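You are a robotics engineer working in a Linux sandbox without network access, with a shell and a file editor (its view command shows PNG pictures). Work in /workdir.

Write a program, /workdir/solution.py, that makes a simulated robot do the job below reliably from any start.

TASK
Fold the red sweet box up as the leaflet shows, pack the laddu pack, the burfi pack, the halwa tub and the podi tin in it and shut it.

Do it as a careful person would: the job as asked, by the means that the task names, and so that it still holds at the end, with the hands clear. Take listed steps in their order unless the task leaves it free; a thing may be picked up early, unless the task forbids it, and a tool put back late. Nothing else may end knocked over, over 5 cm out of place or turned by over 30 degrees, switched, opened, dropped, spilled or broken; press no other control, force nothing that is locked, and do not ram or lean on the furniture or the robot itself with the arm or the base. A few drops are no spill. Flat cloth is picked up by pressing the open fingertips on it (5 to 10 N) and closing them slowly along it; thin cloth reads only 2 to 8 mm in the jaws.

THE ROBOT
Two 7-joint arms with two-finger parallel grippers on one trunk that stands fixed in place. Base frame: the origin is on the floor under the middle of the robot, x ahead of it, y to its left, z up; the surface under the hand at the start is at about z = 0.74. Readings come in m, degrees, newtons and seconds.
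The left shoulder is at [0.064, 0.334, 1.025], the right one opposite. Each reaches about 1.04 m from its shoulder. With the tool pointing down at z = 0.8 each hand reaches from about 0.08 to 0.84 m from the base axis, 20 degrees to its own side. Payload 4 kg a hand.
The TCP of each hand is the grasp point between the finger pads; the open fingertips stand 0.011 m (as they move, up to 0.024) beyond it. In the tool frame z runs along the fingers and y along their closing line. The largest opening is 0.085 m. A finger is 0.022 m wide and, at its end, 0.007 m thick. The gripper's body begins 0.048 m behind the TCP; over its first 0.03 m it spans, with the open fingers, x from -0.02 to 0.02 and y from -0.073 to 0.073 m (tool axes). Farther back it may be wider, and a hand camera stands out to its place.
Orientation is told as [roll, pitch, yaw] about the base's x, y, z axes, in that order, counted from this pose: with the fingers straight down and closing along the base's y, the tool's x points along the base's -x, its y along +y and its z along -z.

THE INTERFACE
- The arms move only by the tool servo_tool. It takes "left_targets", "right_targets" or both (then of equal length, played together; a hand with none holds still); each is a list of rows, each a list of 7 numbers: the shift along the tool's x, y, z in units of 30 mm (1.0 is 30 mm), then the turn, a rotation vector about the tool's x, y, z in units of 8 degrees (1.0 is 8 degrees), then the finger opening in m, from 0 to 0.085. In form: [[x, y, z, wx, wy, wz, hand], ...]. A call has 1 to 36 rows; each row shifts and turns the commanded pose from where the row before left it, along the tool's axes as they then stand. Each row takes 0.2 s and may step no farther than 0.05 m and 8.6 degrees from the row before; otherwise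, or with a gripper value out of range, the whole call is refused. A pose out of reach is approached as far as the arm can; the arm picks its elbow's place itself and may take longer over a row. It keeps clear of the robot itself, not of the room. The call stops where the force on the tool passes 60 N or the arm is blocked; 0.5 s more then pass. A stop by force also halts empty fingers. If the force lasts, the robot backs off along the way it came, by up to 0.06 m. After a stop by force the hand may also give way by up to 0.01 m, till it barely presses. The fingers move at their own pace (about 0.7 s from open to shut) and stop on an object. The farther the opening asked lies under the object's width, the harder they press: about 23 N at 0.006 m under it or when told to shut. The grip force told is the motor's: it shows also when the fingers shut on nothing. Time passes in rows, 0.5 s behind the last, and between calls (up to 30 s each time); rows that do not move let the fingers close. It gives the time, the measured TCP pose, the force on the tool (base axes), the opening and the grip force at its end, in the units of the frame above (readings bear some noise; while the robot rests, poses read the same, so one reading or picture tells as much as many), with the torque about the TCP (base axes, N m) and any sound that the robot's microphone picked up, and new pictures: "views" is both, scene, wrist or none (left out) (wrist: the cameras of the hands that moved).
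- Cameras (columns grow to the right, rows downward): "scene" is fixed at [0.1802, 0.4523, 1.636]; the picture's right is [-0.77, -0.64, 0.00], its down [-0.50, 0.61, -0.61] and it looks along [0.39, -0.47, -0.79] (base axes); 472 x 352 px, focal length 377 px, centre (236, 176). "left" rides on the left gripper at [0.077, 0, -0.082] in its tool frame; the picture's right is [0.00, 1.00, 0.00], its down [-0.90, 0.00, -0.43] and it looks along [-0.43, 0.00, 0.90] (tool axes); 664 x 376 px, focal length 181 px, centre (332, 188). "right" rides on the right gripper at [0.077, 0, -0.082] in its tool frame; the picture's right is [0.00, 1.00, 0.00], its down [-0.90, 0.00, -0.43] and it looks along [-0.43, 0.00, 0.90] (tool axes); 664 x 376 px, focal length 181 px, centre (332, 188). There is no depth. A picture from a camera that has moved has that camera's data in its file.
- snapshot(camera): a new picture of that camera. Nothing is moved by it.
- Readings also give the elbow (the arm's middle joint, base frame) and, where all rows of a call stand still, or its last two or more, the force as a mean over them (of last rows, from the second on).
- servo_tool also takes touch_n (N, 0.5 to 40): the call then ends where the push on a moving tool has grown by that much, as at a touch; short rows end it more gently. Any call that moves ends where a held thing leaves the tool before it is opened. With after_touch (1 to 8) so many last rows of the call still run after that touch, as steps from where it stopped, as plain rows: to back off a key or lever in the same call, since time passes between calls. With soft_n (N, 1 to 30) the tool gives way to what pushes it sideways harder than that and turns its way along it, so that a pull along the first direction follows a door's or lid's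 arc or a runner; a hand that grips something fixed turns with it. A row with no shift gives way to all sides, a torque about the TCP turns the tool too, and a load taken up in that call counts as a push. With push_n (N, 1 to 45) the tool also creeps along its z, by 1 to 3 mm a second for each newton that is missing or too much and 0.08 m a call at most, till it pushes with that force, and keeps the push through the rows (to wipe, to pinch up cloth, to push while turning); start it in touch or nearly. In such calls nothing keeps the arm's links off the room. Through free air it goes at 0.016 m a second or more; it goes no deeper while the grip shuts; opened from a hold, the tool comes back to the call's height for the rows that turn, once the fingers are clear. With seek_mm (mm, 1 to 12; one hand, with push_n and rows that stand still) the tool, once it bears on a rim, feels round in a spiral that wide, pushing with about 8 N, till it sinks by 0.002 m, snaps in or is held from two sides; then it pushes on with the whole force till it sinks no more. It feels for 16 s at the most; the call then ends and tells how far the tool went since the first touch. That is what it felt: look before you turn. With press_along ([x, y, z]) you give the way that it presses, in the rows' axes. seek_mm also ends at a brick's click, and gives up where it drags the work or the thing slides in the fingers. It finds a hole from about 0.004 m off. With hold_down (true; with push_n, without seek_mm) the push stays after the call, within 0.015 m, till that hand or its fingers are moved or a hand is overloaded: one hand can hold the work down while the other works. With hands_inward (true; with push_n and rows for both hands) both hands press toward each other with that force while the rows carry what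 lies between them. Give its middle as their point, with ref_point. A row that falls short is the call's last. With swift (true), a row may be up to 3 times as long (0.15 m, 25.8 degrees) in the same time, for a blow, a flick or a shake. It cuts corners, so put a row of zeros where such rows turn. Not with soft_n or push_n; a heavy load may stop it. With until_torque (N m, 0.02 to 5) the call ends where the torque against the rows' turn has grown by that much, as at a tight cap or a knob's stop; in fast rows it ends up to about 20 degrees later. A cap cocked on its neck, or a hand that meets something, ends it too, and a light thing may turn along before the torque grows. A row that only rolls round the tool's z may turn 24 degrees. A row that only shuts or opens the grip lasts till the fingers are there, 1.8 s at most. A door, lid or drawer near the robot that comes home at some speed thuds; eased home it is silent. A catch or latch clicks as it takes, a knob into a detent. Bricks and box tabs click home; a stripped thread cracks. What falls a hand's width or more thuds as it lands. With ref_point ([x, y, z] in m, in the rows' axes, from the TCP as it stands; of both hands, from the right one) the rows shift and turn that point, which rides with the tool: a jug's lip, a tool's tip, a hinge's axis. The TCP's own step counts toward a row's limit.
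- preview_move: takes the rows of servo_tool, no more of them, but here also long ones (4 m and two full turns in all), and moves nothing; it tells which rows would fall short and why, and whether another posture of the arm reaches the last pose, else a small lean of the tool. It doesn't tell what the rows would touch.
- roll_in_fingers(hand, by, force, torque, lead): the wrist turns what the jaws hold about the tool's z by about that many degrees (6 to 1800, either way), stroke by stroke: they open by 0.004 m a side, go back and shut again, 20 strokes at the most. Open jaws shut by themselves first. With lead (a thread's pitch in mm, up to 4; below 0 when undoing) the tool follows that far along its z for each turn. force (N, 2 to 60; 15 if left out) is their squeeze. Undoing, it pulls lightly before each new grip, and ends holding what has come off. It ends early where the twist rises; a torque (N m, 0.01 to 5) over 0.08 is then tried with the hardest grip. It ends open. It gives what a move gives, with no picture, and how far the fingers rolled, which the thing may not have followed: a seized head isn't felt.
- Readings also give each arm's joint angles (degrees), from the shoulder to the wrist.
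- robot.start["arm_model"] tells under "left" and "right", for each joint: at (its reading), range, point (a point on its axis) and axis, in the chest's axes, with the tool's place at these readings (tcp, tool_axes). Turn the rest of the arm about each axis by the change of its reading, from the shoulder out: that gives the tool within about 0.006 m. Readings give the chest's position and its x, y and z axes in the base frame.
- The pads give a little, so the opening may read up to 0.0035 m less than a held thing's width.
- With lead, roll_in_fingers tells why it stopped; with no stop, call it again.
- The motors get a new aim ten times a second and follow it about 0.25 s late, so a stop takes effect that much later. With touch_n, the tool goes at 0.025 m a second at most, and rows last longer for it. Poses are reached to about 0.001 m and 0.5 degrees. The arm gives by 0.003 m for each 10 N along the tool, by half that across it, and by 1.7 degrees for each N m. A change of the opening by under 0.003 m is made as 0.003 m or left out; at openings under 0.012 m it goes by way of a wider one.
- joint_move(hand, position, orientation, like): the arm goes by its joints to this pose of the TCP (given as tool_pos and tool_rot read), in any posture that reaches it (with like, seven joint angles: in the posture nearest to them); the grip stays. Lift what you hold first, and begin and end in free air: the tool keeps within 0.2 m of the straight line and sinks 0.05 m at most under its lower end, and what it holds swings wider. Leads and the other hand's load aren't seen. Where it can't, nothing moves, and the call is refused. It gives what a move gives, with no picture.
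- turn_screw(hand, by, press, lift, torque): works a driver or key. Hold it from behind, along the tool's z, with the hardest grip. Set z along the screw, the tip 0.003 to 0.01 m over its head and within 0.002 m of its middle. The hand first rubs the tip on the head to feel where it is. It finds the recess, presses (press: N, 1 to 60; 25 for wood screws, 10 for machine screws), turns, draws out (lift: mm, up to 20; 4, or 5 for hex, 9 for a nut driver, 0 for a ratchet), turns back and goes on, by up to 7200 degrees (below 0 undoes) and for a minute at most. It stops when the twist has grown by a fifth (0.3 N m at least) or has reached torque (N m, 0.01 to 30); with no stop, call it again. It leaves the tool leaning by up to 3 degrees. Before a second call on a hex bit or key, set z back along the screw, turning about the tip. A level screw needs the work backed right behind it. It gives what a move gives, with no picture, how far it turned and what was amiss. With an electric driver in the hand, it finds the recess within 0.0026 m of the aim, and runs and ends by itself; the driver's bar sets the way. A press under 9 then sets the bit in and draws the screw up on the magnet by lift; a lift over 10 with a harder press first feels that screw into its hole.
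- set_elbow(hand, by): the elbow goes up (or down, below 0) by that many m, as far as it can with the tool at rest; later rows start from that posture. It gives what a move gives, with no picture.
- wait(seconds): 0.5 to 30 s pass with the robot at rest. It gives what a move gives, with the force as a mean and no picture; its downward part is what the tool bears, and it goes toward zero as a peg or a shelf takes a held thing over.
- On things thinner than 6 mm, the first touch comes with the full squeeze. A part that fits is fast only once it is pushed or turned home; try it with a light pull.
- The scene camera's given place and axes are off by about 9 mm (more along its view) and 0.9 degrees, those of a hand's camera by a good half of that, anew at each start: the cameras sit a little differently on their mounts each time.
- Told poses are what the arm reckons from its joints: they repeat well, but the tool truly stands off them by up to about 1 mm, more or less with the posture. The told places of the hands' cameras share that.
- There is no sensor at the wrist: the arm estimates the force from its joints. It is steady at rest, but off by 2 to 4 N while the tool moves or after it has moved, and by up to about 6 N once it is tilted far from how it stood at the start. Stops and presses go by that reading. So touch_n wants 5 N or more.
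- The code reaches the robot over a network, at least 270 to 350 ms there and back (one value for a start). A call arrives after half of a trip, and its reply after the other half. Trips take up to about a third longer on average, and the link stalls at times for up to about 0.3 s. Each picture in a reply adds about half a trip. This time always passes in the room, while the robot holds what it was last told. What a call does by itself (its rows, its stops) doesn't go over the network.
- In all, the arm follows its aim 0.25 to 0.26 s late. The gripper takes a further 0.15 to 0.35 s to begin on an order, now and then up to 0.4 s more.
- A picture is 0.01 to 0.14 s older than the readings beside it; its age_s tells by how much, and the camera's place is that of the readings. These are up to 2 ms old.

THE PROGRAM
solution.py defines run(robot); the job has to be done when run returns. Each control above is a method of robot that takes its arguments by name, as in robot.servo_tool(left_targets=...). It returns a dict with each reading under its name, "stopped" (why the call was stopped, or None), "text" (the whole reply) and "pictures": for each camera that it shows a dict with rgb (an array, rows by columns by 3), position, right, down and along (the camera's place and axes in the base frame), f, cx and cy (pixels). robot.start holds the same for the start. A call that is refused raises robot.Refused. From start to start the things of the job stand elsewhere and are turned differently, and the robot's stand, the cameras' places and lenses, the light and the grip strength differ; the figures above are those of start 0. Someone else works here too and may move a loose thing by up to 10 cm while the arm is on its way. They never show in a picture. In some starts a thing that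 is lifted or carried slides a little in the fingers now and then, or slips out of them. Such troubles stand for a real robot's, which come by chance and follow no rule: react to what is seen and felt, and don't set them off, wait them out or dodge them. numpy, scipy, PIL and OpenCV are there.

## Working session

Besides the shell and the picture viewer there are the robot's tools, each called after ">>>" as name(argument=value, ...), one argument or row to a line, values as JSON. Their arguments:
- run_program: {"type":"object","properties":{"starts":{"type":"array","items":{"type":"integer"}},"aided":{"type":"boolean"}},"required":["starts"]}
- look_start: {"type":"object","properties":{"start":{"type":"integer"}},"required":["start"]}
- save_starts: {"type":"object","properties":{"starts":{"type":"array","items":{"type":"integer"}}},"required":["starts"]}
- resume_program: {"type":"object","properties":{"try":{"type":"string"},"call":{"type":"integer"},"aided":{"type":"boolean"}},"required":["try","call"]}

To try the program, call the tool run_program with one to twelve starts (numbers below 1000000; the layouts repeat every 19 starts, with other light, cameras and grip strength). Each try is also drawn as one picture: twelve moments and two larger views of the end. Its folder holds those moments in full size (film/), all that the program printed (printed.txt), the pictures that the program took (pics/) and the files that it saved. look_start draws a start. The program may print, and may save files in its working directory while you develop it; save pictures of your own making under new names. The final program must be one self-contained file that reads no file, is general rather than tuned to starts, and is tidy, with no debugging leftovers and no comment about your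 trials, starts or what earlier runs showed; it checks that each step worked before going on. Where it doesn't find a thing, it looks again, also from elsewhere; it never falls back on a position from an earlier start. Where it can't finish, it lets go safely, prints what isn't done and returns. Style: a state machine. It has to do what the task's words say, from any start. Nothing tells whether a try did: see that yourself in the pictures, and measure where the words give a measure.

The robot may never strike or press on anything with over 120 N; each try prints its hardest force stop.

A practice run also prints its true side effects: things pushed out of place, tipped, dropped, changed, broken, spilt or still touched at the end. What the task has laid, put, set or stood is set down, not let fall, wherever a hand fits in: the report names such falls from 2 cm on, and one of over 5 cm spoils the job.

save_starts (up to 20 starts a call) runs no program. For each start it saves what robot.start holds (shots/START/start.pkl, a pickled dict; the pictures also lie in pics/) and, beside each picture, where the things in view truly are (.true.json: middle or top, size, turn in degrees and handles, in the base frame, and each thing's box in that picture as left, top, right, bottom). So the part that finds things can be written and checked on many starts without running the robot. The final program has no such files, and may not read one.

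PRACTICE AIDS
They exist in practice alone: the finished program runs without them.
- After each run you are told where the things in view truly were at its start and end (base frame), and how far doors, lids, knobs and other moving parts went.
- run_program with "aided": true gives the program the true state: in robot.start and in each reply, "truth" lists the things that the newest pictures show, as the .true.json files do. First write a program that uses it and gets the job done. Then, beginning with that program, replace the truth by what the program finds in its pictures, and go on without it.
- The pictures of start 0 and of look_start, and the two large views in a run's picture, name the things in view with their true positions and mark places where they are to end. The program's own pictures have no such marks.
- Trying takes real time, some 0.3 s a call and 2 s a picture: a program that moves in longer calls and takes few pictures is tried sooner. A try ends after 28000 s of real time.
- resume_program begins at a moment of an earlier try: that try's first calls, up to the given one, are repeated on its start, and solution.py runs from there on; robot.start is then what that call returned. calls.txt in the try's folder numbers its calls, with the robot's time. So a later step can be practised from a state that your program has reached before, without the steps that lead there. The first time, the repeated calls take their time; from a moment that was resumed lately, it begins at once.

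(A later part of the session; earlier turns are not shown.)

```bash
cd /workdir && cat src/model.py src/sight.py
```

```text
# ---------------------------------------------------------------- the box
# Box frame: origin under the middle of the base, u toward the lid, v to the left. All sizes in mm.
CARD = 2.8
# A panel's outline in the flat blank, the panel that it hangs on, a point of their crease and the way out from it.
Panel = namedtuple("Panel", "outline parent crease out")


def _panels():
    def whole(half):
        return [*half, *((u, -v) for u, v in half[::-1])]

    panels = {
        "base": Panel(whole([(-59, 98.5), (59, 98.5)]), None, None, None),
        "front": Panel(whole([(-59, 95.5), (-114, 95.5), (-114, 11.5), (-106, 7.5), (-102.5, 0)]), "base", (-59, 0), (-1, 0)),
        "back": Panel(whole([(59, 95.5), (114, 95.5)]), "base", (59, 0), (1, 0)),
        "lid": Panel(whole([(114, 87), (228, 87)]), "back", (114, 0), (1, 0)),
        "tuck": Panel(whole([(228, 82.5), (256, 82.5), (269, 77.5), (276.5, 66)]), "lid", (228, 0), (1, 0)),
    }
    for hand, side in SIDE.items():
        def add(name, outline, parent, crease):
            panels[f"{hand} {name}"] = Panel([(u, side * v) for u, v in outline], parent, (0, side * crease), (0, side))

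        ear = [(62, 95), (111.5, 95), (109.5, 124), (96.5, 149), (67, 149), (62, 144)]
        add("front ear", [(-u, v) for u, v in ear], "front", 95)
        add("back ear", ear, "back", 95)
        add("outer", [(-60, 98.5), (60, 98.5), (60, 153.5), (-60, 153.5)], "base", 98.5)
        add("top", [(-56, 153.5), (56, 153.5), (56, 160), (-56, 160)], f"{hand} outer", 153.5)
        add("inner", [(-56, 160), (56, 160), (53, 212), (-53, 212)], f"{hand} top", 160)
        add("wing", [(116, 87), (222, 87), (205.5, 133), (168, 133), (146, 123), (124, 106)], "lid", 87)
    return panels


PANELS = _panels()


def placements(angles):
    """For each panel the rotation and shift that take a point of the flat blank to its folded place."""
    placed = {}
    for name, panel in PANELS.items():
        if panel.parent is None:
            placed[name] = np.eye(3), np.zeros(3)
            continue
        fold = turn(np.cross(vec(*panel.out, 0), Z) * angles.get(name, 0.0))
        crease = vec(*panel.crease, CARD / 2)
        axes, shift = placed[panel.parent]
        placed[name] = axes @ fold, axes @ (crease - fold @ crease) + shift
    return placed


# ---------------------------------------------------------------- seeing
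def gripper_hulls(place, axes, opening):
    """Convex sets of points that enclose a gripper."""
    def block(half_x, ys, height):
        return [(x, y, tip_reach(opening) - height) for x in (-half_x, half_x) for y in ys]

    half, hulls = opening / 2, []
    for side in (1, -1):
        knuckle = block(22, (side * (half - 3), side * (half + 36)), 38)
        hulls.append(block(13, (side * (half - 2), side * (half + 10)), -3) + knuckle)
        hulls.append(knuckle + block(22, (0, side * 76), 80 - half) + block(22, (0, side * 70), 100))
    hulls.append(block(44, (-44, 44), 92) + block(44, (-44, 44), 330))
    return [np.array(hull) @ axes.T + place for hull in hulls]


class Camera:
    """A hand's camera. Its mount is how far it is off its told pose: shift (mm) and turn (degrees) in its own axes."""

    def __init__(self):
        self.mount = np.zeros(6)


class View:
    """A picture, with its colours sorted and the grippers masked out."""

    NEAR = 15.0

    def __init__(self, picture, camera, hulls=()):
        self.camera, self.rgb = camera, picture["rgb"].astype(np.float32)
        self.told_place = 1000 * np.array(picture["position"], float)
        self.told_axes = np.array([picture["right"], picture["down"], picture["along"]], float)
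        self.focal, self.centre = picture["f"], vec(picture["cx"], picture["cy"]) - 0.5
        self.settle()
        red, green, blue = self.rgb.transpose(2, 0, 1)
        self.light = red + green + blue
        self.redness = (red - 2 * green + blue) / (self.light + 30)
        self.warmth = (red - blue) / (self.light + 30)
        self.clear = self.cover(hulls, convex=True) == 0
        self.wood = self.clear & (self.warmth > 0.13) & (abs(self.redness) < 0.1) & (self.light > 90)
        pale = (self.redness < 0.11) & (self.light > 300)
        self.card = self.clear * np.select([self.redness > 0.2, self.wood, pale], [1.0, -1.0, -0.3]).astype(np.float32)

    def settle(self):
        """Takes up the camera's mount."""
        self.place = self.told_place + self.camera.mount[:3] @ self.told_axes
        self.axes = turn(self.camera.mount[3:]) @ self.told_axes

    def depth(self, points):
        return (points - self.place) @ self.axes[2]

    def project(self, points):
        seen = (points - self.place) @ self.axes.T
        return self.centre + self.focal * seen[..., :2] / np.maximum(seen[..., 2:], 1.0)

    def land(self, pixels, height):
        """Where the rays through these pixels meet the level plane at this height."""
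        rays = np.insert((np.asarray(pixels, float) - self.centre) / self.focal, 2, 1.0, axis=-1) @ self.axes
        return self.place + rays * (height - self.place[2]) / np.minimum(rays[..., 2:], -1e-3)

    @staticmethod
    def sample(layer, pixels):
        """The layer's values at a table of pixels; zero outside the picture."""
        pixels = np.clip(pixels, -9, 9999).astype(np.float32)
        return cv2.remap(layer.astype(np.float32, copy=False), pixels[..., 0], pixels[..., 1], cv2.INTER_LINEAR)

    def cover(self, shapes, convex=False):
        """The mask of the pixels that these polygons, or convex sets of points, cover."""
        mask = np.zeros(self.light.shape, np.uint8)
        for points in shapes:
            ahead = self.depth(points) - self.NEAR
            if (ahead <= 0).all():
                continue
            if (ahead <= 0).any():
                pairs = (itertools.combinations(range(len(points)), 2) if convex
                         else ((i, (i + 1) % len(points)) for i in range(len(points))))
                kept = [points[ahead > 0]] if convex else []
                for i, j in pairs:
                    if ahead[i] > 0 and not convex:
                        kept.append(points[i])
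                    if (ahead[i] > 0) != (ahead[j] > 0):
                        kept.append(points[i] + (points[j] - points[i]) * ahead[i] / (ahead[i] - ahead[j]))
                points = np.vstack(kept)
            corners = np.round(self.project(points) * 8).astype(np.int32)
            cv2.fillPoly(mask, [cv2.convexHull(corners) if convex else corners], 1, shift=3)
        return mask


def _rim(outline, spacing=5.0):
    """Points along a panel's outline, and the way out of the panel at each."""
    corners = np.array(outline, float)
    edges = np.roll(corners, -1, axis=0) - corners
    sense = np.sign((corners[:, 0] * edges[:, 1] - corners[:, 1] * edges[:, 0]).sum())
    points, ways = [], []
    for corner, edge in zip(corners, edges):
        length = np.linalg.norm(edge)
        count = int(length / spacing) or int(length > 1)
        points += [(*(corner + edge * (i + 0.5) / count), 0) for i in range(count)]
        ways += [vec(edge[1], -edge[0], 0) * sense / length for _ in range(count)]
    return np.array(points), np.array(ways)


RIMS = {name: _rim(panel.outline) for name, panel in PANELS.items()}


class Box:
    """What is known of the box: its place on the table and how far each crease is bent."""

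    POSE = ("x", "y", "yaw")

    def __init__(self, **values):
        self.values = {**dict.fromkeys((*self.POSE, *PANELS), 0.0), **values}

    def __getitem__(self, name):
        return self.values[name]

    def but(self, values):
        return Box(**{**self.values, **values})

    @property
    def frame(self):
        return Frame(self["x"], self["y"], TABLE, self["yaw"])

    def placed(self):
        frame = self.frame
        return {name: (frame.axes @ axes, frame.to_base(shift)) for name, (axes, shift) in placements(self.values).items()}

    @staticmethod
    def _face(view, axes, shift):
        """The offset in the flat blank of a panel's face that looks toward the camera."""
        return Z * CARD * ((view.place - shift) @ axes[:, 2] > CARD / 2)

    def mask(self, view, placed):
        return view.cover((np.insert(np.array(PANELS[name].outline, float), 2, 0, axis=1)
                           + self._face(view, axes, shift)) @ axes.T + shift for name, (axes, shift) in placed.items())

    def agreement(self, views):
        """How much more card than table the box covers in the views."""
        placed = self.placed()
        return sum(cv2.sumElems(view.card * self.mask(view, placed))[0] for view in views)

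    def likeliest(self, views, guesses):
        """The box with that one of the sets of values which suits the views best."""
        return max((self.but(guess) for guess in ({}, *guesses)), key=lambda box: box.agreement(views))

    def trace_ear(self, views, name):
        """An ear's angle, from the pale line that its cut top edge draws on the red card; 0 where none shows."""
        corners = np.insert(np.array(PANELS[name].outline[1:3], float), 2, CARD / 2, axis=1)
        edge, scores = np.linspace(*corners, 16)[4:], {}
        for angle, wall in itertools.product(np.arange(20.0, 111), (-3, -1.5, 0, 1.5, 3)):
            parent = PANELS[name].parent
            axes, shift = self.but({name: angle, parent: self[parent] + wall}).placed()[name]
            scores[angle, wall] = 0
            for view in views:
                line = view.project(edge @ axes.T + shift)
                across = (line[-1] - line[0])[::-1] * (1, -1) / np.linalg.norm(line[-1] - line[0])
                band = line + across * vec(-4, 0, 4)[:, None, None]
                before, on, after = view.sample(view.redness, band)
                scores[angle, wall] += np.mean((np.minimum(before, after) - on).clip(0) * view.sample(view.clear, band)[1])
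        best = max(scores, key=scores.get)
        return float(best[0]) if scores[best] > 0.08 else 0.0

    def search(self, views, shift, swing):
        """The box at the place, up to this shift and turn away, where it lies best on the card in the views."""
        points = np.vstack([(RIMS[name][0][::3] - depth * RIMS[name][1][::3]) @ axes.T + offset
                            for name, (axes, offset) in placements(self.values).items() for depth in (3, 20)])
        layers = [cv2.GaussianBlur(view.card, (0, 0), 3) for view in views]

        def candidates(box, shift, step, swing, swing_step):
            grid = np.arange(-shift, shift + 1, step)
            places = vec(box["x"], box["y"], TABLE) + [(x, y, 0) for x in grid for y in grid]
            boxes = []
            for yaw in box["yaw"] + np.arange(-swing, swing + 1, swing_step):
                spots = places[:, None] + points @ turn(Z * yaw).T
                score = sum(view.sample(layer, view.project(spots)).sum(axis=1) for view, layer in zip(views, layers))
                boxes.append(box.but(dict(zip(self.POSE, (*places[score.argmax(), :2], wrap(yaw))))))
            return sorted(boxes, key=lambda box: -box.agreement(views))

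        return max((candidates(box, 16, 4, 7.5, 2.5)[0] for box in candidates(self, shift, 20, swing, 10)[:6]),
                   key=lambda box: box.agreement(views))

    def edges(self, view, reach):
        """Looks, up to so many pixels to each side of the box's outline, for where the card ends.

        Returns for each point of the outline its panel, its place in the flat blank, the normal in the picture,
        and the pixel of the edge; that is not a number where there is none.
        """
        placed = self.placed()
        names = np.concatenate([[i] * len(RIMS[name][0]) for i, name in enumerate(PANELS)])
        flat = [RIMS[name][0] + self._face(view, *placed[name]) for name in PANELS]
        points, outs, alongs = (np.vstack([(spots + step(RIMS[name][1])) @ placed[name][0].T + placed[name][1]
                                           for name, spots in zip(PANELS, flat)])
                                for step in (np.zeros_like, np.array, lambda way: np.cross(Z, way)))
        pixels = view.project(points)
        normals = (view.project(alongs) - pixels)[:, ::-1] * (1, -1)
        normals /= np.linalg.norm(normals, axis=1, keepdims=True) + 1e-9
        normals *= np.sign(((view.project(outs) - pixels) * normals).sum(axis=1, keepdims=True))
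        offsets = np.arange(-reach - 2, reach + 2.1, 0.5)
        lines = pixels[:, None] + normals[:, None] * offsets[:, None]
        covered = view.sample(self.mask(view, placed), pixels[:, None] + normals[:, None] * vec(-3, -1.5, 2, 3.5)[:, None])
        keep = ((view.depth(points) > 2 * view.NEAR) & (view.sample(view.clear, lines).min(axis=1) > 0.99)
                & (covered[:, :2].min(axis=1) > 0.5) & (covered[:, 2:].max(axis=1) < 0.5))
        profile = view.sample(view.redness, lines)
        fall = profile[:, :-4] - profile[:, 4:]
        ends = (profile[:, :-4] > 0.18) & (profile[:, 4:] < 0.18)
        peak = np.argmax((fall * ends / (1 + (offsets[2:-2] / reach) ** 2))[:, 2:-2], axis=1) + 2
        rows = np.arange(len(peak))[:, None]
        around = profile[rows, peak[:, None] + np.arange(-2, 7)]
        inside, outside = around[:, :2].mean(axis=1), around[:, -2:].mean(axis=1)
        width = np.clip((around - outside[:, None]) / np.maximum(inside - outside, 1e-3)[:, None], 0, 1).sum(axis=1)
        found = pixels + normals * (offsets[peak - 2] + (width - 0.5) / 2)[:, None]
        found[(inside - outside < 0.13) | ~ends[rows[:, 0], peak]] = np.nan
        return names[keep], np.vstack(flat)[keep], normals[keep], found[keep]

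    def misses(self, views, edges):
        """How many pixels the outline lies off the edges that were found; pixels count less from close by."""
        axes, shifts = map(np.array, zip(*self.placed().values()))
        misses = []
        for view, (names, flat, normals, found) in zip(views, edges):
            points = np.einsum("nij,nj->ni", axes[names], flat) + shifts[names]
            misses.append(((view.project(points) - found) * normals).sum(axis=1) * np.minimum(1, view.depth(points) / 220))
        return np.concatenate(misses)

    def fit(self, views, creases=(), cameras=()):
        """Fits the pose, these creases and these cameras' mounts. Returns the box and the share of its outline that fits."""
        free = [*self.POSE, *creases]
        prior = np.concatenate([[self[name] for name in free], np.zeros(6 * len(cameras))])
        spread = vec(50, 50, 20, *[6] * len(creases), *[4, 4, 8, 0.5, 0.5, 0.5] * len(cameras))

        def adopt(numbers):
            for camera, mount in zip(cameras, numbers[len(free):].reshape(-1, 6)):
                camera.mount = mount
            for view in views if cameras else ():
                view.settle()
            return self.but(dict(zip(free, map(float, numbers))))

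        def residuals(numbers):
            misses = np.nan_to_num(adopt(numbers).misses(views, edges))
            return np.append(misses * weights, (numbers - prior) / spread)

        numbers = np.concatenate([prior[:len(free)], *(camera.mount for camera in cameras)])
        for reach in (9, 6, 4, 3, 3):
            edges = [adopt(numbers).edges(view, reach) for view in views]
            for _ in range(2):
                weights = 1 / np.sqrt(1 + (np.nan_to_num(adopt(numbers).misses(views, edges)) * 4 / reach) ** 2)
                now = residuals(numbers)
                slopes = np.array([residuals(numbers + step) - now for step in np.eye(len(numbers)) * 0.01]).T / 0.01
                numbers = numbers - np.linalg.lstsq(slopes, now, rcond=None)[0]
        box = adopt(numbers)
        misses = box.misses(views, [box.edges(view, 3) for view in views])
        return box, (np.abs(misses) < 1.2).sum() / max(len(misses), 60)


# Sizes, hue and saturation ranges, the seat in the box, and how deep and with what lean the fingers take it.
Sweet = namedtuple("Sweet", "name length width height hue saturation seat depth lean")
TRAY = 8.0
SWEETS = (
    Sweet("laddu pack", 64, 40, 20, (34, 62), (0.42, 1.1), (-22.5, 39), 9, -6),
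    Sweet("burfi pack", 64, 40, 20, (-35, 11), (0.15, 0.46), (-22.5, -39), 9, -6),
    Sweet("halwa tub", 48, 48, 21, (13, 32), (0.57, 1.1), (26.5, 30), 14, -20),
    Sweet("podi tin", 48, 48, 21, (88, 165), (0.18, 1.1), (26.5, -30), 14, -20),
)


def level_grid(centre, reach, cell, height):
    steps = np.arange(-reach, reach + 1, cell)
    return np.insert(np.stack(np.meshgrid(steps, steps, indexing="ij"), axis=-1) + centre[:2], 2, height, axis=-1).astype(float)


def sweet_colour(view, sweet):
    """The patches of a view that have this sweet's colour, labels filled in. Orange must be purer than the wood."""
    hue, saturation, value = cv2.cvtColor(view.rgb / 255, cv2.COLOR_RGB2HSV).transpose(2, 0, 1)
    hue = wrap(hue)
    low, high = sweet.saturation
    if view.wood.any() and sweet.hue[0] < np.median(hue[view.wood]) < sweet.hue[1]:
        low = np.percentile(saturation[view.wood], 80) + 0.05
    own = view.clear & (value > 0.2) & (sweet.hue[0] < hue) & (hue < sweet.hue[1]) & (low < saturation) & (saturation < high)
    around = np.zeros(own.shape, np.uint8)
    for patch in cv2.findContours(own.astype(np.uint8), cv2.RETR_EXTERNAL, cv2.CHAIN_APPROX_SIMPLE)[0]:
        if max(cv2.boundingRect(patch)[2:]) < 150:
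            cv2.fillConvexPoly(around, cv2.convexHull(patch), 1)
    return (own | (around > 0) & (saturation < 0.35) & ~view.wood).astype(np.float32)


def floor_under(views, frame, sweet):
    """The height that a sweet stands on, told by what lies around it: the tray, the table or the box's card."""
    ring = frame.to_base([[((sweet.length / 2 + 12) * cosd(angle), (sweet.width / 2 + 12) * sind(angle), 0)
                           for angle in range(0, 360, 10)]])
    votes = sum(vec(*(view.sample(layer, view.project(ring)).sum()
                      for layer in (view.clear & ~view.wood & (view.card < 0), view.wood, view.card > 0))) for view in views)
    return TABLE + (TRAY, 0, CARD)[votes.argmax()]


def find_sweet(views, sweet, around, reach):
    """The frame under a sweet that stands within reach of this place, or None."""
    colours = [sweet_colour(view, sweet) for view in views]
    cells = level_grid(around, reach + 60, 2, around[2] + sweet.height)
    seen = sum(view.sample(view.clear, view.project(cells)) for view in views)
    chart = sum(view.sample(colour, view.project(cells)) for view, colour in zip(views, colours)) / np.maximum(seen, 1)
    contrast = cv2.blur(chart, (29, 29)) - cv2.blur(chart, (57, 57)) * 1.5
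    contrast[np.abs(cells - around)[..., :2].max(axis=-1) > reach] = -1
    guess = cells.reshape(-1, 3)[contrast.argmax()]
    round_one = sweet.length == sweet.width
    if round_one:
        rim = [(sweet.width / 2 * cosd(angle), sweet.width / 2 * sind(angle)) for angle in range(0, 360, 15)]
    else:
        rim = list(itertools.product((-sweet.length / 2, sweet.length / 2), (-sweet.width / 2, sweet.width / 2)))
    body = np.array([(*point, height) for point in rim for height in (0, sweet.height)])

    def covered(numbers, floor, grow=1.0):
        points = Frame(*numbers[:2], floor, numbers[2]).to_base(body * (grow, grow, 1))
        masks = [view.cover([points], convex=True) for view in views]
        return vec(sum(cv2.sumElems(mask * colour)[0] for mask, colour in zip(masks, colours)), sum(map(cv2.countNonZero, masks)))

    def filled(numbers, floor):
        inside, area = covered(numbers, floor)
        return inside - 0.3 * area

    def settle(numbers, floor, steps, axes):
        for step, axis in itertools.product(steps, np.eye(3)[:axes]):
            numbers = max((numbers + axis * step * k for k in (0, -1, 1)), key=lambda trial: filled(trial, floor))
        return numbers

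    numbers = max((settle(vec(*guess[:2], yaw), around[2], (8, 8, 4, 2), 2) for yaw in range(0, 1 if round_one else 180, 20)),
                  key=lambda trial: filled(trial, around[2]))
    floor = floor_under(views, Frame(*numbers[:2], around[2], numbers[2]), sweet)
    numbers = settle(numbers, floor, (4, 4, 2, 2, 1, 1, 0.5), 2 if round_one else 3)
    (inside, area), (nearby, _) = covered(numbers, floor), covered(numbers, floor, 1.4)
    return Frame(*numbers[:2], floor, numbers[2]) if inside > 0.25 * area + 20 and inside > 0.75 * nearby else None


class Layout:
    """The free part of the table: between its front edge, the leaflet behind and the tray on the right."""

    CELL = 5

    def __init__(self, views, box, sweets):
        self.cells = level_grid(vec(450, 0), 600, self.CELL, TABLE)
        free = np.zeros(self.cells.shape[:2], np.uint8)
        for view in views:
            ground = view.wood | view.clear & (box.mask(view, box.placed()) > 0)
            free |= (view.sample(ground, view.project(self.cells)) > 0.5) & (view.depth(self.cells) > 100)
        free = cv2.morphologyEx(cv2.morphologyEx(free, cv2.MORPH_OPEN, np.ones((3, 3))), cv2.MORPH_CLOSE, np.ones((3, 3)))
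        _, parts, stats, _ = cv2.connectedComponentsWithStats(free, connectivity=4)
        free = parts == 1 + stats[1:, cv2.CC_STAT_AREA].argmax()
        xs, ys = self.cells[:, 0, 0], self.cells[0, :, 1]
        self.edge = np.median(xs[free[:, (0 < ys) & (ys < 300)].argmax(axis=0)])
        blocked = self.cells[~free & (self.cells[..., 0] > self.edge + 15)]
        centre = np.median([frame.origin for frame in sweets], axis=0)
        at_tray = np.linalg.norm((blocked - centre)[:, :2], axis=1) < 135
        self.tray = max(blocked[at_tray, 1].max(initial=-np.inf) + 10, centre[1] + 90)
        self.behind = blocked[~at_tray & (blocked[:, 0] > self.edge + 300)]

    def limit(self, low, high):
        """How far ahead the table is free between these two y."""
        return self.behind[(low < self.behind[:, 1]) & (self.behind[:, 1] < high), 0].min(initial=850)
```

```bash
cd /workdir && sed -n 1,330p src/job.py
```

```text
# ---------------------------------------------------------------- the job
ALOFT = 240.0
OTHER = {"left": "right", "right": "left"}
# A step of the leaflet: what it is called, its act, whether it is done, where the box must lie for it,
# and the angles that its creases may show after it.
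Step = namedtuple("Step", "name act done site guesses")


def combinations(ranges):
    return [dict(zip(ranges, map(float, values))) for values in itertools.product(*ranges.values())]


def finger_extent(attitude, normal):
    """How far the closed fingertips extend along a normal."""
    return np.abs(normal @ attitude_matrix(attitude))[:2] @ (11, 8)


class Job:
    """A state machine: the first step that the pictures do not show done is the next, with the box at its site."""

    TRIES, MOVES = 4, 30

    def __init__(self, robot):
        self.robot, self.arms = robot, Arms(robot)
        self.cameras = {hand: Camera() for hand in HANDS}
        self.box = Box(x=430.0, y=150.0)
        self.sites = {}
        self.layout = None
        self.sweets = {}
        self.packed = set()
        self.steps = self.plan()

    def plan(self):
        def bent(least):
            return lambda: all(self.box[name] >= angle for name, angle in least.items())

        def ears(hand):
            return Step(f"fold the {hand} ears in", partial(self.fold_ears, hand),
                        bent({f"{hand} front ear": 62, f"{hand} back ear": 62}), "open", [])

        def side(hand, site):
            shapes = [(0, 0, 0), (0, 4, 16), (20, 10, 30), (45, 12, 60), (55, 35, 75), (70, 55, 90), (90, 93, 87)]
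            names = [f"{hand} {part}" for part in ("outer", "top", "inner")]
            return Step(f"roll the {hand} wall over and latch it", partial(self.fold_side, hand),
                        bent({names[0]: 82, names[1]: 70}), site, [dict(zip(names, shape)) for shape in shapes])

        def wing(hand):
            return Step(f"fold the {hand} wing in", partial(self.fold_wing, hand), bent({f"{hand} wing": 85}),
                        "near", combinations({f"{hand} wing": range(0, 130, 6)}))

        back = combinations({"back": range(0, 100, 8), "lid": range(-18, 70, 8)})
        return [
            Step("lift the back wall", self.lift_back, bent({"back": 22}), "first", back),
            Step("stand the back wall up", self.crease_back, bent({"back": 68}), "first", back),
            Step("stand the front wall up", self.fold_front, bent({"front": 68}), "open",
                 combinations({"front": range(0, 110, 6)})),
            ears("right"), ears("left"), side("right", "open"), side("left", "far"), wing("right"), wing("left"),
            Step("fold the tuck flap", self.fold_tuck, bent({"tuck": 50}), "near", combinations({"tuck": range(-6, 120, 8)})),
            *(Step(f"pack the {sweet.name}", partial(self.pack, sweet), lambda sweet=sweet: sweet in self.packed, "near", [])
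              for sweet in SWEETS),
            Step("shut the lid", self.shut, bent({"lid": 85, "tuck": 78}), "near",
                 combinations({"lid": (-14, 0, 15, 30, 45, 60, 70, 80, 91), "tuck": (65, 77, 89, 105)})),
        ]

    def run(self):
        left, tries = list(self.steps), Counter()
        try:
            self.survey()
            while left:
                step = left[0]
                if step.done():
                    left.pop(0)
                    continue
                misplaced = self.misplaced(self.sites[step.site])
                task = "move the box" if misplaced else step.name
                tries[task] += 1
                if tries[task] > (self.MOVES if misplaced else self.TRIES):
                    raise Setback(f"could not {task}")
                if misplaced:
                    self.attempt(task, partial(self.move_box, self.sites[step.site]), [])
                    continue
                self.attempt(task, step.act, step.guesses)
                if step is self.steps[-1] and not step.done():
                    left = [other for other in self.steps if other.site == step.site]
            print("The box is folded, packed and shut.")
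        except (Setback, self.robot.Refused) as trouble:
            self.let_go()
            print(f"Giving up: {trouble}. Not done: {', '.join(step.name for step in left)}.")

    def attempt(self, name, act, guesses):
        """Tries an act, clears the hands and looks at what has come of it."""
        try:
            act()
        except (Setback, self.robot.Refused) as trouble:
            print(f"Setback in '{name}': {trouble}.")
        self.let_go()
        self.inspect(guesses)

    # ------------------------------------------------------------ looking
    def views(self, hands=HANDS):
        arms = self.arms
        hulls = [hull for hand in HANDS for hull in gripper_hulls(*arms.pose(hand), arms.gap(hand))]
        return [View(self.robot.snapshot(camera=hand)["pictures"][hand], self.cameras[hand], hulls) for hand in hands]

    def views_around(self, x=440.0):
        """Pictures of the whole work place from three sides."""
        views = []
        for left, right in (((20, -10, 0), (90, 0, -10)), ((170, 10, 0), (200, 10, 0)), ((270, 0, 10), (350, -10, 0))):
            self.arms.travel("left", Way(vec(x, 230, TABLE + 270), vec(*left), 0.0))
            self.arms.travel("right", Way(vec(x, -110, TABLE + 270), vec(*right), 0.0))
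            views += self.views()
        return views

    def survey(self):
        """Finds the blank, the sweets and the free table, and calibrates the hands' cameras on the blank."""
        for x in (440.0, 390.0, 490.0):
            views = self.views_around(x)
            box = self.box.search(views, 260, 180)
            for _ in range(2):
                box, share = box.fit(views, cameras=list(self.cameras.values()))
            found = {sweet: find_sweet(views, sweet, vec(460, -220, TABLE + TRAY), 280) for sweet in SWEETS}
            self.sweets = {sweet: frame for sweet, frame in found.items() if frame}
            if share > 0.7 and len(self.sweets) > 2:
                break
        else:
            raise Setback("the blank or the sweets are not to be seen")
        self.box = box
        self.layout = layout = Layout(views, box, self.sweets.values())
        open_x, open_y = max(460, layout.edge + 145), max(120, layout.tray + 250)
        near_y = max(90, layout.tray + 130)
        far_x = min(465 + 0.5 * near_y, layout.limit(near_y - 130, near_y + 200) - 80)
        first_x = max(layout.edge + 60, min(open_x, layout.limit(open_y - 100, open_y + 130) - 325))
        self.sites = {"first": vec(first_x, open_y), "open": vec(open_x, open_y),
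                      "far": vec(far_x, near_y), "near": vec(440, near_y)}

    def measure(self, views, guesses=(), shift=130):
        """Fits the box to the views, also if it has been moved by up to this shift. Tells whether it was found."""
        box = self.box
        for _ in range(2):
            box = box.likeliest(views, guesses)
            creases = [name for name in PANELS if box[name] > 0 or box["back"] > 0 and name in ("lid", "tuck")]
            fitted, share = box.fit(views, [name for name in creases if "ear" not in name])
            if share > 0.6:
                self.box = fitted
                return True
            box = box.search(views, shift, 40)
        return False

    def inspect(self, guesses):
        """Looks the box over from above, and from elsewhere if it is not found."""
        self.stand_back("left")
        self.arms.travel("right", self.box.frame.way((20, -30, ALOFT), (360, -15, -15), 0.0))
        views = self.views()
        if not self.measure(views, guesses):
            views = self.views_around()
            if not self.measure(views, guesses, 260):
                raise Setback("the box is not to be seen")
        for hand in HANDS:
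            if self.box["front"] > 50 and self.box[f"{hand} outer"] < 30:
                self.box = self.box.but({name: self.box.trace_ear(views, name) for name in (f"{hand} front ear", f"{hand} back ear")})
            elif self.box[f"{hand} outer"] > 82:
                self.box = self.box.but({f"{hand} front ear": 90.0, f"{hand} back ear": 90.0})
        if self.box["tuck"] > 40 and self.box["lid"] < 10:
            self.count_packed(views)

    def count_packed(self, views):
        frame, self.packed = self.box.frame, set()
        for sweet in SWEETS:
            found = find_sweet(views, sweet, frame.to_base(Z * CARD), 70)
            if found and (np.abs(frame.to_local(found.origin)[:2]) < (45, 72)).all():
                self.packed.add(sweet)
                self.sweets[sweet] = found

    def check_unmoved(self):
        before = self.box
        if not self.measure(self.views()) or np.linalg.norm(self.box.frame.to_base(Y * 100) - before.frame.to_base(Y * 100)) > 8:
            raise Setback("the box has been moved")

    # ------------------------------------------------------------ common motions
    def way(self, *args, **options):
        return self.box.frame.way(*args, **options)

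    def local(self, hand, spot=(0, 0)):
        return self.box.frame.to_local(self.arms.tip(hand, spot))

    def offset(self, hand, offset, speed=None):
        return self.arms.shift(hand, self.box.frame.axes @ vec(*offset), speed)

    def withdraw(self, hand, height=ALOFT):
        """Lets go of any card and lifts the hand straight up."""
        arms = self.arms
        if arms.gap(hand) > max(1.5, arms.aim[hand].opening + 1):
            arms.grip(hand, min(OPEN, arms.gap(hand) + 16))
        rise = TABLE + height - arms.aim[hand].tip[2]
        if rise > 30:
            arms.reach(hand, arms.shift(hand, Z * 25, 12), arms.shift(hand, Z * rise))

    def let_go(self):
        for hand in sorted(HANDS, key=lambda hand: -self.arms.tip(hand)[2]):
            for _ in range(2):
                with contextlib.suppress(Setback, self.robot.Refused):
                    self.withdraw(hand)
                    break

    def stand_back(self, hand, beyond=None):
        """Takes a hand up to its own side of the box, or of a further y, from where it overlooks the box."""
        side = SIDE[hand]
        y = side * max(side * self.box["y"], -np.inf if beyond is None else side * beyond) + side * 150
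        self.arms.travel(hand, Way(vec(max(430, self.box["x"]), y, TABLE + ALOFT), vec(180 + 90 * side, 0, 10 * side), 0.0))

    def hover(self, hand, point, attitude, opening=0.0, spot=(0, 0)):
        """Comes down from aloft onto a point in free air."""
        self.arms.travel(hand, self.way((*point[:2], ALOFT), attitude, opening, spot=spot))
        self.arms.reach(hand, self.way(point, attitude, spot=spot))

    def alight(self, hand, point, attitude, opening=0.0):
        """Sets the fingertips down on a point of the box."""
        self.hover(hand, (*point[:2], 75), attitude, opening)
        if not self.arms.touch(hand, Z * (point[2] - 83), 7) or self.local(hand)[2] > point[2] + 9:
            raise Setback("the fingers did not come down on the card")

    def hold(self, hand, point, attitude, newtons):
        """Presses on a point of the box to keep it in place while the other hand works."""
        self.alight(hand, point, attitude)
        ease = self.offset(hand, vec(*attitude[1:], 0) * newtons * 0.006 * (point[2] < 10), 2)
        self.arms.press(hand, newtons, *pause(3), ease, *pause(2), hold_down=True)
        self.check_unmoved()

    def hold_base(self, hand):
        side = SIDE[hand]
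        self.hold(hand, (-8, side * 45, CARD), (180 + 90 * side, 0, side * 15), 30)

    def feel_edge(self, hand, edge, out, attitude, spot):
        """Sets a spot of the fingertips on the table against a flat panel's edge, and gives its place."""
        arms, start = self.arms, vec(*edge, 0) + vec(*out, 0) * 8
        arms.reach(hand, self.way(start + Z * 60, attitude, spot=spot), self.way(start + Z * 8, attitude, spot=spot))
        if not arms.touch(hand, -Z * 14, 5):
            raise Setback("the table is not under the fingers")
        start[2] = self.local(hand, spot)[2] + 0.3
        arms.reach(hand, self.way(start, attitude, spot=spot))
        if not arms.go(hand, self.offset(hand, vec(*out, 0) * -16), touch_n=5):
            raise Setback("the card's edge was not felt")
        return self.local(hand, spot)

    def point_of(self, panel, point, angles=None):
        """Where a point of the flat blank now is in the box's frame, and the normal of its panel."""
        axes, shift = placements({**self.box.values, **(angles or {})})[panel]
        return axes @ vec(*point) + shift, axes[:, 2]

    # ------------------------------------------------------------ moving the box
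    def misplaced(self, site):
        return np.linalg.norm(self.box.frame.origin[:2] - site) > 14 or abs(self.box["yaw"]) > 4

    def move_box(self, site):
        """One stroke toward the site. A blank that lies askew is first turned where there is room."""
        frame = self.box.frame
        centre = frame.to_base(X * 50)[:2]
        room = vec(min(centre[0], self.layout.limit(centre[1] - 200, centre[1] + 250) - 270),
                   max(centre[1], self.layout.tray + 270))
        if self.box["right outer"] > 82:
            self.carry(Frame(*site, TABLE, 0))
        elif abs(frame.yaw) > 15 and np.linalg.norm(room - centre) > 25:
            self.slide(room - centre)
        elif abs(frame.yaw) > 15 or abs(frame.yaw) > 4 and np.linalg.norm(site - frame.origin[:2]) < 40:
            self.swivel(np.clip(-frame.yaw, -45, 45))
        else:
            self.slide(site - frame.origin[:2])

    def slide(self, shift):
        """Drags the blank by a fingertip on its base, a little farther than wanted since it slips."""
        self.stand_back("left", beyond=self.box["y"] + max(0, shift[1]) + 30)
        frame = self.box.frame
        self.alight("right", (-5, 0, CARD), (105 - frame.yaw, *frame.axes[1, :2] * -20))
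        self.check_unmoved()
        stroke = vec(*shift, 0) * (1.04 + 5 / np.linalg.norm(shift))
        self.arms.press("right", 12, *pause(3), self.arms.shift("right", stroke, 15), STILL)
        self.box = self.box.but({"x": self.box["x"] + shift[0], "y": self.box["y"] + shift[1]})

    def swivel(self, angle):
        """Turns the blank about its centre with both open fingertips on a side flap."""
        def turned(by):
            frame = self.box.frame
            return Frame(*frame.to_base(X * 50 - turn(Z * by) @ X * 50), frame.yaw + by)

        def stroke(point, attitude, speed=None):
            return [turned(by).way(point, attitude, speed=speed) for by in np.linspace(0, 1.25 * angle, 8)]

        def ease(hand, point, attitude):
            ways = stroke(point, attitude)
            return min(min(comfort(hand, way), way.tip[0] - self.layout.edge - 30) for way in ways) - abs(attitude[2])

        flap = 186 if self.box["back"] > 10 else 126
        hand, point, attitude = max(((hand, (0, side * flap, CARD), (yaw, 0, lean)) for hand in HANDS for side in (1, -1)
                                     for yaw in (90, 270) for lean in (0, -20, 20)), key=lambda choice: ease(*choice))
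        side = SIDE[hand]
        self.stand_back(OTHER[hand], beyond=side * min(side * way.tip[1] for way in stroke(point, attitude)) - side * 110)
        self.alight(hand, point, attitude, OPEN)
        self.check_unmoved()
        self.arms.press(hand, 12, *pause(3))
        self.arms.press(hand, 12, *stroke((*point[:2], self.arms.aim[hand].tip[2] - TABLE), attitude, 12), STILL)
        self.box = self.box.but(dict(zip(Box.POSE, (*turned(angle).origin[:2], wrap(turned(angle).yaw)))))

    def carry(self, goal):
        """Slides the box by its latched right wall."""
        point, attitude = (-32, -95, 32), (360, -5, 0)
        self.stand_back("left", beyond=goal.origin[1])
        self.hover("right", (*point[:2], 80), attitude, 40.0)
        self.check_unmoved()
        if self.arms.go("right", self.way(point, attitude), touch_n=8) or not 6 < self.arms.grip("right", 0) < 14:
            raise Setback("the wall is not between the fingers")
        self.arms.go("right", goal.way(point, attitude, speed=15), STILL, laden=True)
        self.box = self.box.but(dict(zip(Box.POSE, (*goal.origin[:2], goal.yaw))))

    # ------------------------------------------------------------ the walls
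    def hold_for_back(self):
        self.hold("right", (-42, 0, CARD), (360, 0, -25), 30)

    def lift_back(self):
        """Raises the lid's end by friction on its edge, takes hold of it and pulls the back wall off the table."""
        arms, hand, out, attitude, spot = self.arms, "left", (1, 0), (270, 5, 0), (0, OPEN / 2)
        edge, _ = self.point_of("tuck", (276.5, 20, 0))
        self.hold_for_back()
        arms.travel(hand, self.way((max(edge[0], 220) + 8, 20, ALOFT), attitude, OPEN, spot=spot))
        hinge = self.feel_edge(hand, edge[:2], out, attitude, spot) - X * 217 if edge[2] < 6 else vec(59.5, 20, 0.5)
        points = [arc(hinge, out, 217, angle) - X * 4.5 for angle in (0, 1, 2, 4, 7, 10, 14, 18, 22)]
        points += [arc(hinge + (53.8, 0, 11.4), out, 162, angle) - (inward, 0, low) for angle, inward, low in
                   ((31, 4, 0), (36, 4, 0), (41, 4, 1), (46, 3, 3), (51, 2, 7), (56, 0, 12), (64, 0, 17), (72, 0, 20))]
        if edge[2] >= 6:
```

```bash
cd /workdir && sed -n 330,800p src/job.py
```

```text
        if edge[2] >= 6:
            points = [vec(edge[0] + 10, 20, max(1, edge[2] - 14))] + [p for p in points[:-1] if p[2] > edge[2] - 14] + points[-1:]
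            arms.reach(hand, self.way(points[0] + Z * 50, attitude, spot=spot), self.way(points[0], attitude, spot=spot))
        arms.go(hand, *(self.way(point, attitude, speed=20 if point[2] > 1.5 else 2, spot=spot) for point in points), STILL)
        arms.go(hand, Way(attitude=self.box.frame.attitude((270, 0, 0))))
        if not 1.5 < arms.grip(hand, 0) < 7:
            raise Setback("the tuck flap is not between the fingers")

        def pull(wall, lid):
            return self.way(arc(arc((59, 20, CARD / 2), out, 55, wall), out, 114, lid) + Z * 13, speed=10)

        arms.go(hand, pull(20, 90), pull(40, 92), pull(60, 96), pull(80, 105), STILL, laden=True)
        arms.wait(4)
        arms.go(hand, pull(60, 96), pull(45, 88), Way(opening=60), *pause(4))

    def crease_back(self):
        """Bends the back wall far over with a finger from behind, so that it springs back to about upright."""
        arms, hand, attitude, spot = self.arms, "left", (180, 30, 8), (-11, 0)
        self.hold_for_back()
        top, _ = self.point_of("tuck", (276.5, 25, 0))
        foot, _ = self.point_of("back", (114, 25, 0))

        def push(angle):
            point = arc((59, 25, CARD / 2), (1, 0), 44, angle) + vec(sind(angle), 0, -cosd(angle)) * CARD / 2
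            return self.way(point, attitude, speed=8, spot=spot)

        arms.travel(hand, self.way((top[0] + 35, 25, ALOFT), attitude, 0.0, spot=spot))
        arms.reach(hand, self.way(top + (35, 0, 0), attitude, spot=spot), self.way(foot + (12, 0, 40), attitude, speed=20, spot=spot))
        arms.go(hand, self.way(foot + (7, 0, -10), attitude, speed=15, spot=spot),
                *(push(angle) for angle in (35, 50, 65, 80, 95, 110, 120, 130, 140, 150) if angle > self.box["back"]), STILL)
        arms.wait(7)
        attitude = (180, 40, 8)
        arms.go(hand, push(130), push(110), push(90))
        arms.reach(hand, self.way((100, 25, 45), attitude, spot=spot), self.way((130, 170, 60), attitude, spot=spot),
                   self.way((130, 190, ALOFT), (180, 0, 10)))

    def fold_front(self):
        """Lifts the front wall by friction on its edge and bends it far over."""
        arms, hand, out, attitude, spot = self.arms, "right", (-1, 0), (180, 0, -12), (11, 8)
        arms.travel(hand, self.way((-125, -110, ALOFT), attitude, 0.0))
        self.hold("left", (15, -5, CARD), (345, 0, 30), 40)
        edge, _ = self.point_of("front", (-114, -45, 0))
        if edge[2] < 6:
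            hinge = self.feel_edge(hand, edge[:2], out, attitude, spot) * (1, 1, 0) + (55, 0, CARD / 2)
        else:
            hinge, start = vec(-59.5, -45, CARD / 2), vec(edge[0] - 12, -45, np.clip(edge[2] - 12, 1, 33))
            arms.reach(hand, self.way(start + Z * 70, attitude, spot=spot), self.way(start, attitude, spot=spot))
        lift = [arc(hinge, out, 55, angle) + (8, 0, -1) for angle in (0, 3, 7, 12, 18, 25, 32)]
        path = [self.way(point, attitude, speed=6 if point[2] > 1 else 2, spot=spot) for point in lift if point[2] > edge[2] - 12]
        path += [self.way(hinge + (u, 0, z), lean, speed=8, spot=spot) for u, z, lean in
                 ((-36, 32, attitude), (-31, 33, attitude), (-20, 34, (180, 0, -16)), (1, 37, (180, -3, -20)))]

        def push(angle):
            point = arc(hinge, out, 44, angle) - vec(sind(angle), 0, cosd(angle)) * CARD / 2
            return self.way(point, (180, -5, -22), speed=8, spot=spot)

        arms.go(hand, *path, *map(push, (105, 120, 135, 147)), STILL)
        arms.wait(7)
        arms.go(hand, *map(push, (130, 110, 90, 70, 55)), self.way((-110, -90, 100)))

    def fold_ears(self, hand):
        side = SIDE[hand]
        self.stand_back(hand)
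        self.hold_base(OTHER[hand])
        self.arms.reach(hand, self.way((0, side * 200, 110), (180 + 90 * side, 0, side * 15)))
        for wall in ("front", "back"):
            if self.box[f"{hand} {wall} ear"] < 62:
                self.fold_ear(hand, wall)

    def fold_ear(self, hand, wall):
        """Sweeps an ear round its crease and well past a right angle."""
        arms, side, behind = self.arms, SIDE[hand], wall == "back"
        name = f"{hand} {wall} ear"

        def sweep(angle):
            leans = ((0, -5, -15, -22), (40, 35, 25, 15)) if behind else ((0,) * 4, (15,) * 4)
            along, across = (np.interp(angle, (0, 45, 90, 135), lean) for lean in leans)
            attitude = (180 + 90 * side, along, side * across)
            point, normal = self.point_of(name, (83 if behind else -83, side * 133, 0), {name: angle, wall: self.box[wall] + 3})
            return self.way(point - normal * finger_extent(attitude, normal), attitude, 0.0, 12)

        first, outward = sweep(-25), self.box.frame.axes[:, 1] * side * behind
        arms.reach(hand, Way(first.tip + outward * 70 + Z * 70, first.attitude), Way(first.tip + outward * 45 + Z * 15), first)
        arms.go(hand, *map(sweep, (-10, 10, 30, 50, 70, 90, 105, 120, 135, 142)), STILL)
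        arms.wait(6)
        arms.go(hand, *map(sweep, (120, 100, 80, 60, 45)))
        arms.go(hand, self.offset(hand, (0, side * 30, 20)), self.way((0, side * 200, 110)))

    def fold_side(self, hand):
        """Rolls a side wall up over the ears and down inside, and presses its tabs into their slots."""
        if self.box[f"{hand} outer"] > 30:
            raise Setback("the wall has sprung back half way")
        self.stand_back(hand)
        self.hold_base(OTHER[hand])
        self.roll_side(hand)
        self.latch_side(hand)

    def roll_side(self, hand):
        arms, side = self.arms, SIDE[hand]
        out, upright, spot = (0, side), (180, 0, 0), (0, side * 8)
        edge, _ = self.point_of(f"{hand} inner", (0, side * 212, 0))
        arms.travel(hand, self.way((0, side * 230, ALOFT), upright, 0.0))

        def behind(v, z, opening=0.0, lean=0, u=-11, speed=8):
            return self.way((u, side * (v + 8 + opening / 2), z), (180, lean, 0), opening, speed, (-11, 0))

        if edge[2] < 10:
            hinge = self.feel_edge(hand, edge[:2], out, upright, spot) - Y * side * 55
            arms.go(hand, *(self.way(arc(hinge, out, 55, angle) - Y * side * 6, upright, speed=6 if angle else 2, spot=spot)
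                            for angle in (0, 5, 15, 25, 35, 45, 50)), STILL)
            arms.wait(4)
            arms.go(hand, behind(205, 36))
        arms.reach(hand, behind(224, 25, speed=25), behind(222, 3))
        arms.go(hand, behind(208, 3), *(behind(98.5 + radius * cosd(angle), 1.4 + radius * sind(angle) - low) for angle, radius, low
                                        in ((18, 107, 21), (26, 105, 20), (34, 104, 19), (42, 104, 18), (50, 104, 17))),
                behind(139, 73, lean=-6, u=-8), *(behind(v, z, lean=-12, u=0) for v, z in ((103, 77), (80, 79), (62, 77))), STILL)
        views = self.views()
        lying, rolled = ({f"{hand} outer": outer, f"{hand} top": top, f"{hand} inner": inner}
                         for outer, top, inner in ((0, 4, 16), (90, 16, 50)))
        if self.box.but(lying).agreement(views) > self.box.but(rolled).agreement(views):
            raise Setback("the wall did not come up")
        arms.go(hand, behind(62, 77, 55, -12, 0, 4), *pause(4), behind(54, 64, 55, -18, 8), behind(52, 50, 55, -28, 20), STILL)

    def latch_side(self, hand):
        """Pinches the doubled wall and presses on its top with the palm till the tabs click."""
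        arms, side, helper = self.arms, SIDE[hand], OTHER[hand]
        walls_loose = self.box[f"{helper} outer"] < 82

        def span(inner, z, opening=None):
            return self.way((34, side * (inner + 100) / 2, z), (180, -46, 0), 100 - inner if opening is None else opening, 4, (-11, 0))

        arms.go(hand, span(60, 46), *pause(2), span(63, 38), STILL)
        if walls_loose:
            self.pull_walls_upright(helper)
        arms.go(hand, span(65, 32), span(78, 20), *pause(4), span(90, 14, 0.0), *pause(6))
        if walls_loose:
            arms.grip(helper, OPEN)
            self.withdraw(helper, 150)
        if arms.gap(hand) < 7:
            raise Setback("the doubled wall is not between the fingers")
        arms.clicked = False
        for _ in range(5):
            arms.resync(hand)
            arms.press(hand, 40, *pause(8))
            with contextlib.suppress(Setback):
                arms.go(hand, arms.shift(hand, -Z * 8)._replace(opening=12.5), *pause(4))
            if arms.clicked:
                break
            arms.go(hand, Way(opening=0.0), *pause(3), arms.shift(hand, Z * 8))
        arms.go(hand, arms.shift(hand, Z * 12)._replace(opening=14.0), Way(opening=26.0), *pause(3))

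    def pull_walls_upright(self, hand):
        """Draws the front and back walls in by closing the jaws on the ears at the far end."""
        side = SIDE[hand]
        self.withdraw(hand, 90)
        self.arms.reach(hand, self.way((0, side * 98, 90), (180 + 90 * side, 0, 0), OPEN), self.way((0, side * 98, 68)))
        self.arms.go(hand, self.way((0, side * 98, 48), speed=4), *pause(3),
                     *(self.way((0, side * 98, z), opening=opening)
                       for z, opening in ((46, 80), (44, 75), (43, 70), (42, 65), (41, 60), (40, 55))), *pause(3))

    # ------------------------------------------------------------ the lid
    def fold_wing(self, hand):
        """Bends a wing far over onto the lid, which bears against the holding hand meanwhile."""
        arms, side, name = self.arms, SIDE[hand], f"{hand} wing"
        arms.travel(hand, self.way((40, side * 220, ALOFT), (180 + 90 * side, 0, side * 25), 0.0))
        self.hold(OTHER[hand], (3, side * 5, CARD), (355 if side > 0 else 340, 0, -side * 15), 30)
        rest, now = self.box["lid"], self.box[name]

        def sweep(angle):
            lid = np.interp(angle, (0, 30, 70, 100, 156), (rest, -4, -4, -9, -21))
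            attitude = (180 + 90 * side, np.interp(angle, (0, 90, 140), (16, 0, -8)), side * 46)
            point, normal = self.point_of(name, (166, side * np.interp(angle, (0, 90), (119, 123)), 0),
                                          {"back": 89, "lid": lid, name: angle})
            return self.way(point - normal * finger_extent(attitude, normal), attitude, 0.0, 10)

        first = sweep(now - 30)
        arms.reach(hand, Way(first.tip + self.box.frame.axes @ vec(0, side * 50, 20), first.attitude), first)
        angles = (-10, 0, 15, 30, 45, 60, 75, 90, 105, 120, 130, 140, 157)
        arms.go(hand, *(sweep(angle) for angle in angles if angle > now - 20), STILL)
        arms.wait(7)
        arms.go(hand, *map(sweep, (130, 110, 90, 70, 55)))
        arms.go(hand, self.offset(hand, (0, side * 70, 30)))

    def hold_wall(self):
        self.arms.travel("right", self.way((40, -110, ALOFT), (270, 0, 0), 0.0))
        self.hold("left", (-25, 102, 57), (270, 0, 18), 28)

    def fold_tuck(self):
        """Takes the tuck flap between the fingers and turns it far over its crease."""
        arms, hand = self.arms, "right"
        self.hold_wall()
        lid, tuck = self.box["lid"], self.box["tuck"]

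        def at(lid, tuck, beyond=22, v=-35, opening=None, speed=10):
            point, _ = self.point_of("tuck", (228 + beyond, v, CARD / 2), {"lid": lid, "tuck": tuck})
            return self.way(point, (270, min(5, 1 - lid - tuck), 0), opening, speed)

        arms.reach(hand, at(lid, tuck, 75, -120, 50.0, None), at(lid, tuck, 70, speed=None), at(lid, tuck))
        if not 1.5 < arms.grip(hand, 0) < 7:
            raise Setback("the tuck flap is not between the fingers")
        arms.go(hand, *(at(*angles) for angles in ((-22, 15), (-30, 40), (-37, 65), (-42, 90), (-45, 115)) if angles[1] > tuck),
                STILL, laden=True)
        arms.wait(6)
        arms.go(hand, at(-30, 92), at(-15, 70), Way(opening=40.0), *pause(3), at(-15, 70, 75), self.way((50, -40, ALOFT), (270, 0, 0)))

    def shut(self):
        """Takes the lid's corner between the open jaws, guides the tuck flap inside and presses the lid home."""
        arms, hand, v, gap = self.arms, "right", -33, 36.0
        self.hold_wall()

        def curl(lid, tuck, opening, lean=4, speed=8):
            point, normal = self.point_of("tuck", (264, v, 0), {"back": 89, "lid": lid, "tuck": tuck})
            attitude = (270, lean, 0)
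            thickness = 7 * (attitude_matrix(attitude)[:, 1] @ normal < 0)
            return self.way(point, attitude, opening, speed, (0, -opening / 2 - thickness))

        def cradle(lid, tuck, lean):
            angles, closing = {"back": 90.5, "lid": lid, "tuck": tuck}, attitude_matrix((270, lean, 0))[:, 1]
            faces = [self.point_of(name, (228, v, 0), angles) for name in ("lid", "tuck")]
            levels = [normal @ (point + closing * sign * gap / 2) for (point, normal), sign in zip(faces, (-1, 1))]
            return self.way(np.linalg.solve([Y, *(normal for _, normal in faces)], [v, *levels]), (270, lean, 0), gap, 8)

        rest = self.box["lid"]
        arms.reach(hand, self.way((75, v, 228), opening=60.0), curl(rest, min(55, self.box["tuck"] - 10), 60.0, 0, 20))
        arms.go(hand, *(curl(*row) for row in ((-12, 70, 60.0), (-9, 90, 55.0), (-9, 110, 50.0), (-9, 125, 42.0))), *pause(3),
                cradle(5, 125, 4), cradle(20, 122, 2))
        closing = [cradle(*row) for row in ((35, 120, -6), (50, 118, -17), (58, 118, -23), (65, 116, -28), (72, 110, -30))]
        closing += [self.way((-36, v, z), (270, -22, 0), spot=(0, gap / 2)) for z in (72, 63)]
        if arms.go(hand, *closing, touch_n=12):
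            raise Setback("the lid is caught on its way")
        arms.press(hand, 15, *pause(14))
        arms.wait(6)

    # ------------------------------------------------------------ the sweets
    def locate(self, sweet):
        """Looks for a sweet from two sides, first near where it was last seen."""
        last = self.sweets[sweet].origin if sweet in self.sweets else vec(460, -220, TABLE + TRAY)
        for reach in (160, 330):
            x, y = np.clip(last[:2], (380, -300), (540, self.box["y"] - 60)) if reach < 300 else (450, self.box["y"] - 200)
            views = []
            for attitude in ((360, -10, 0), (200, 10, 0)):
                self.arms.travel("right", Way(vec(x, y, TABLE + ALOFT), vec(*attitude), 0.0))
                views += self.views(["right"])
            found = find_sweet(views, sweet, last, reach)
            if found:
                return found
        raise Setback(f"the {sweet.name} is not to be seen")

    def grasp_frame(self, sweet, found):
        """The frame under a sweet, turned as the arm takes it best with the camera clear of the lid."""
        card = np.vstack([RIMS[name][0][::4] @ axes.T + shift for name, (axes, shift) in self.box.placed().items()])

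        def ease(yaw):
            way = Frame(*found.origin, yaw).way(Z * (sweet.height - sweet.depth), (0, sweet.lean, 0))
            bulk = way.tip + np.array([(88, 0, -118), (60, 0, -185), (0, 0, -130)]) @ attitude_matrix(way.attitude).T
            room = min(np.linalg.norm(card - point - Z * rise, axis=1).min() for point in bulk for rise in (0, 50))
            return min(comfort("right", way), 2 * (room - 55), 50) - abs(yaw - 340) / 20

        yaws = range(100, 381, 20) if sweet.length == sweet.width else [(found.yaw + 90 + half - 40) % 360 + 40 for half in (0, 180)]
        return Frame(*found.origin, max(yaws, key=ease))

    def pick(self, sweet):
        """Takes a sweet, after a look from close by in case it has been moved. Gives the frame that it was taken in."""
        arms, hand, attitude = self.arms, "right", (0, sweet.lean, 0)
        found, fresh = self.sweets.get(sweet), False
        for _ in range(4):
            if found is None:
                self.withdraw(hand)
                found, fresh = self.locate(sweet), True
            self.sweets[sweet] = found
            frame = self.grasp_frame(sweet, found)
            self.withdraw(hand)
            arms.travel(hand, frame.way(Z * (ALOFT + TABLE - frame.origin[2]), attitude, min(OPEN, sweet.length + 22.0)))
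            arms.reach(hand, frame.way(Z * (sweet.height + 35), attitude))
            found = find_sweet(self.views([hand]), sweet, frame.origin, 120) or (found if fresh else None)
            if found and np.linalg.norm(found.origin - frame.origin) < 10:
                break
        else:
            raise Setback(f"the {sweet.name} does not stay in its place")
        twist = 0 if sweet.length == sweet.width else (found.yaw - frame.yaw) % 180 - 90
        self.sweets[sweet], frame = found, Frame(*found.origin, frame.yaw + twist)
        arms.reach(hand, frame.way(Z * (sweet.height + 8), attitude, speed=15))
        if (arms.go(hand, frame.way(Z * (sweet.height - sweet.depth), attitude), touch_n=6)
                or abs(arms.grip(hand, sweet.length - 3.0) - sweet.length) > 4.5):
            raise Setback(f"the {sweet.name} is not between the fingers")
        return frame

    def pack(self, sweet):
        """Carries a sweet low to the box, over its wall and down onto its seat."""
        arms, hand, attitude = self.arms, "right", (360, sweet.lean, 0)
        frame, grip_height = self.pick(sweet), sweet.height - sweet.depth
        (u, v), front = sweet.seat, min(sweet.seat[0], -22)

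        def bottom_at(u, v, z, yaw=360, speed=20):
            return self.way((u, v, z + grip_height), (yaw, *(turn(Z * yaw)[:2, 0] * sweet.lean)), speed=speed)

        yaws = np.linspace(frame.yaw - self.box["yaw"], 360, 5)
        arms.go(hand, arms.shift(hand, Z * (TABLE + 38 - frame.origin[2]), 10), *(bottom_at(-70, -195, 38, yaw) for yaw in yaws),
                bottom_at(-35, -155, 38), bottom_at(-30, -150, 70), bottom_at(front, v, 70), bottom_at(front, v, 55, speed=10),
                bottom_at(u, v, 36, speed=10), bottom_at(u, v, 28, speed=10), STILL, laden=True)
        arms.go(hand, bottom_at(u, v, 0), touch_n=5, laden=True)
        arms.go(hand, arms.shift(hand, Z * 0.5)._replace(opening=sweet.length + 5.0), *pause(3))
        arms.go(hand, bottom_at(u, v, 32, speed=10), bottom_at(front, v, 55), bottom_at(front - 10, v, 90))


def run(robot):
    Job(robot).run()
```

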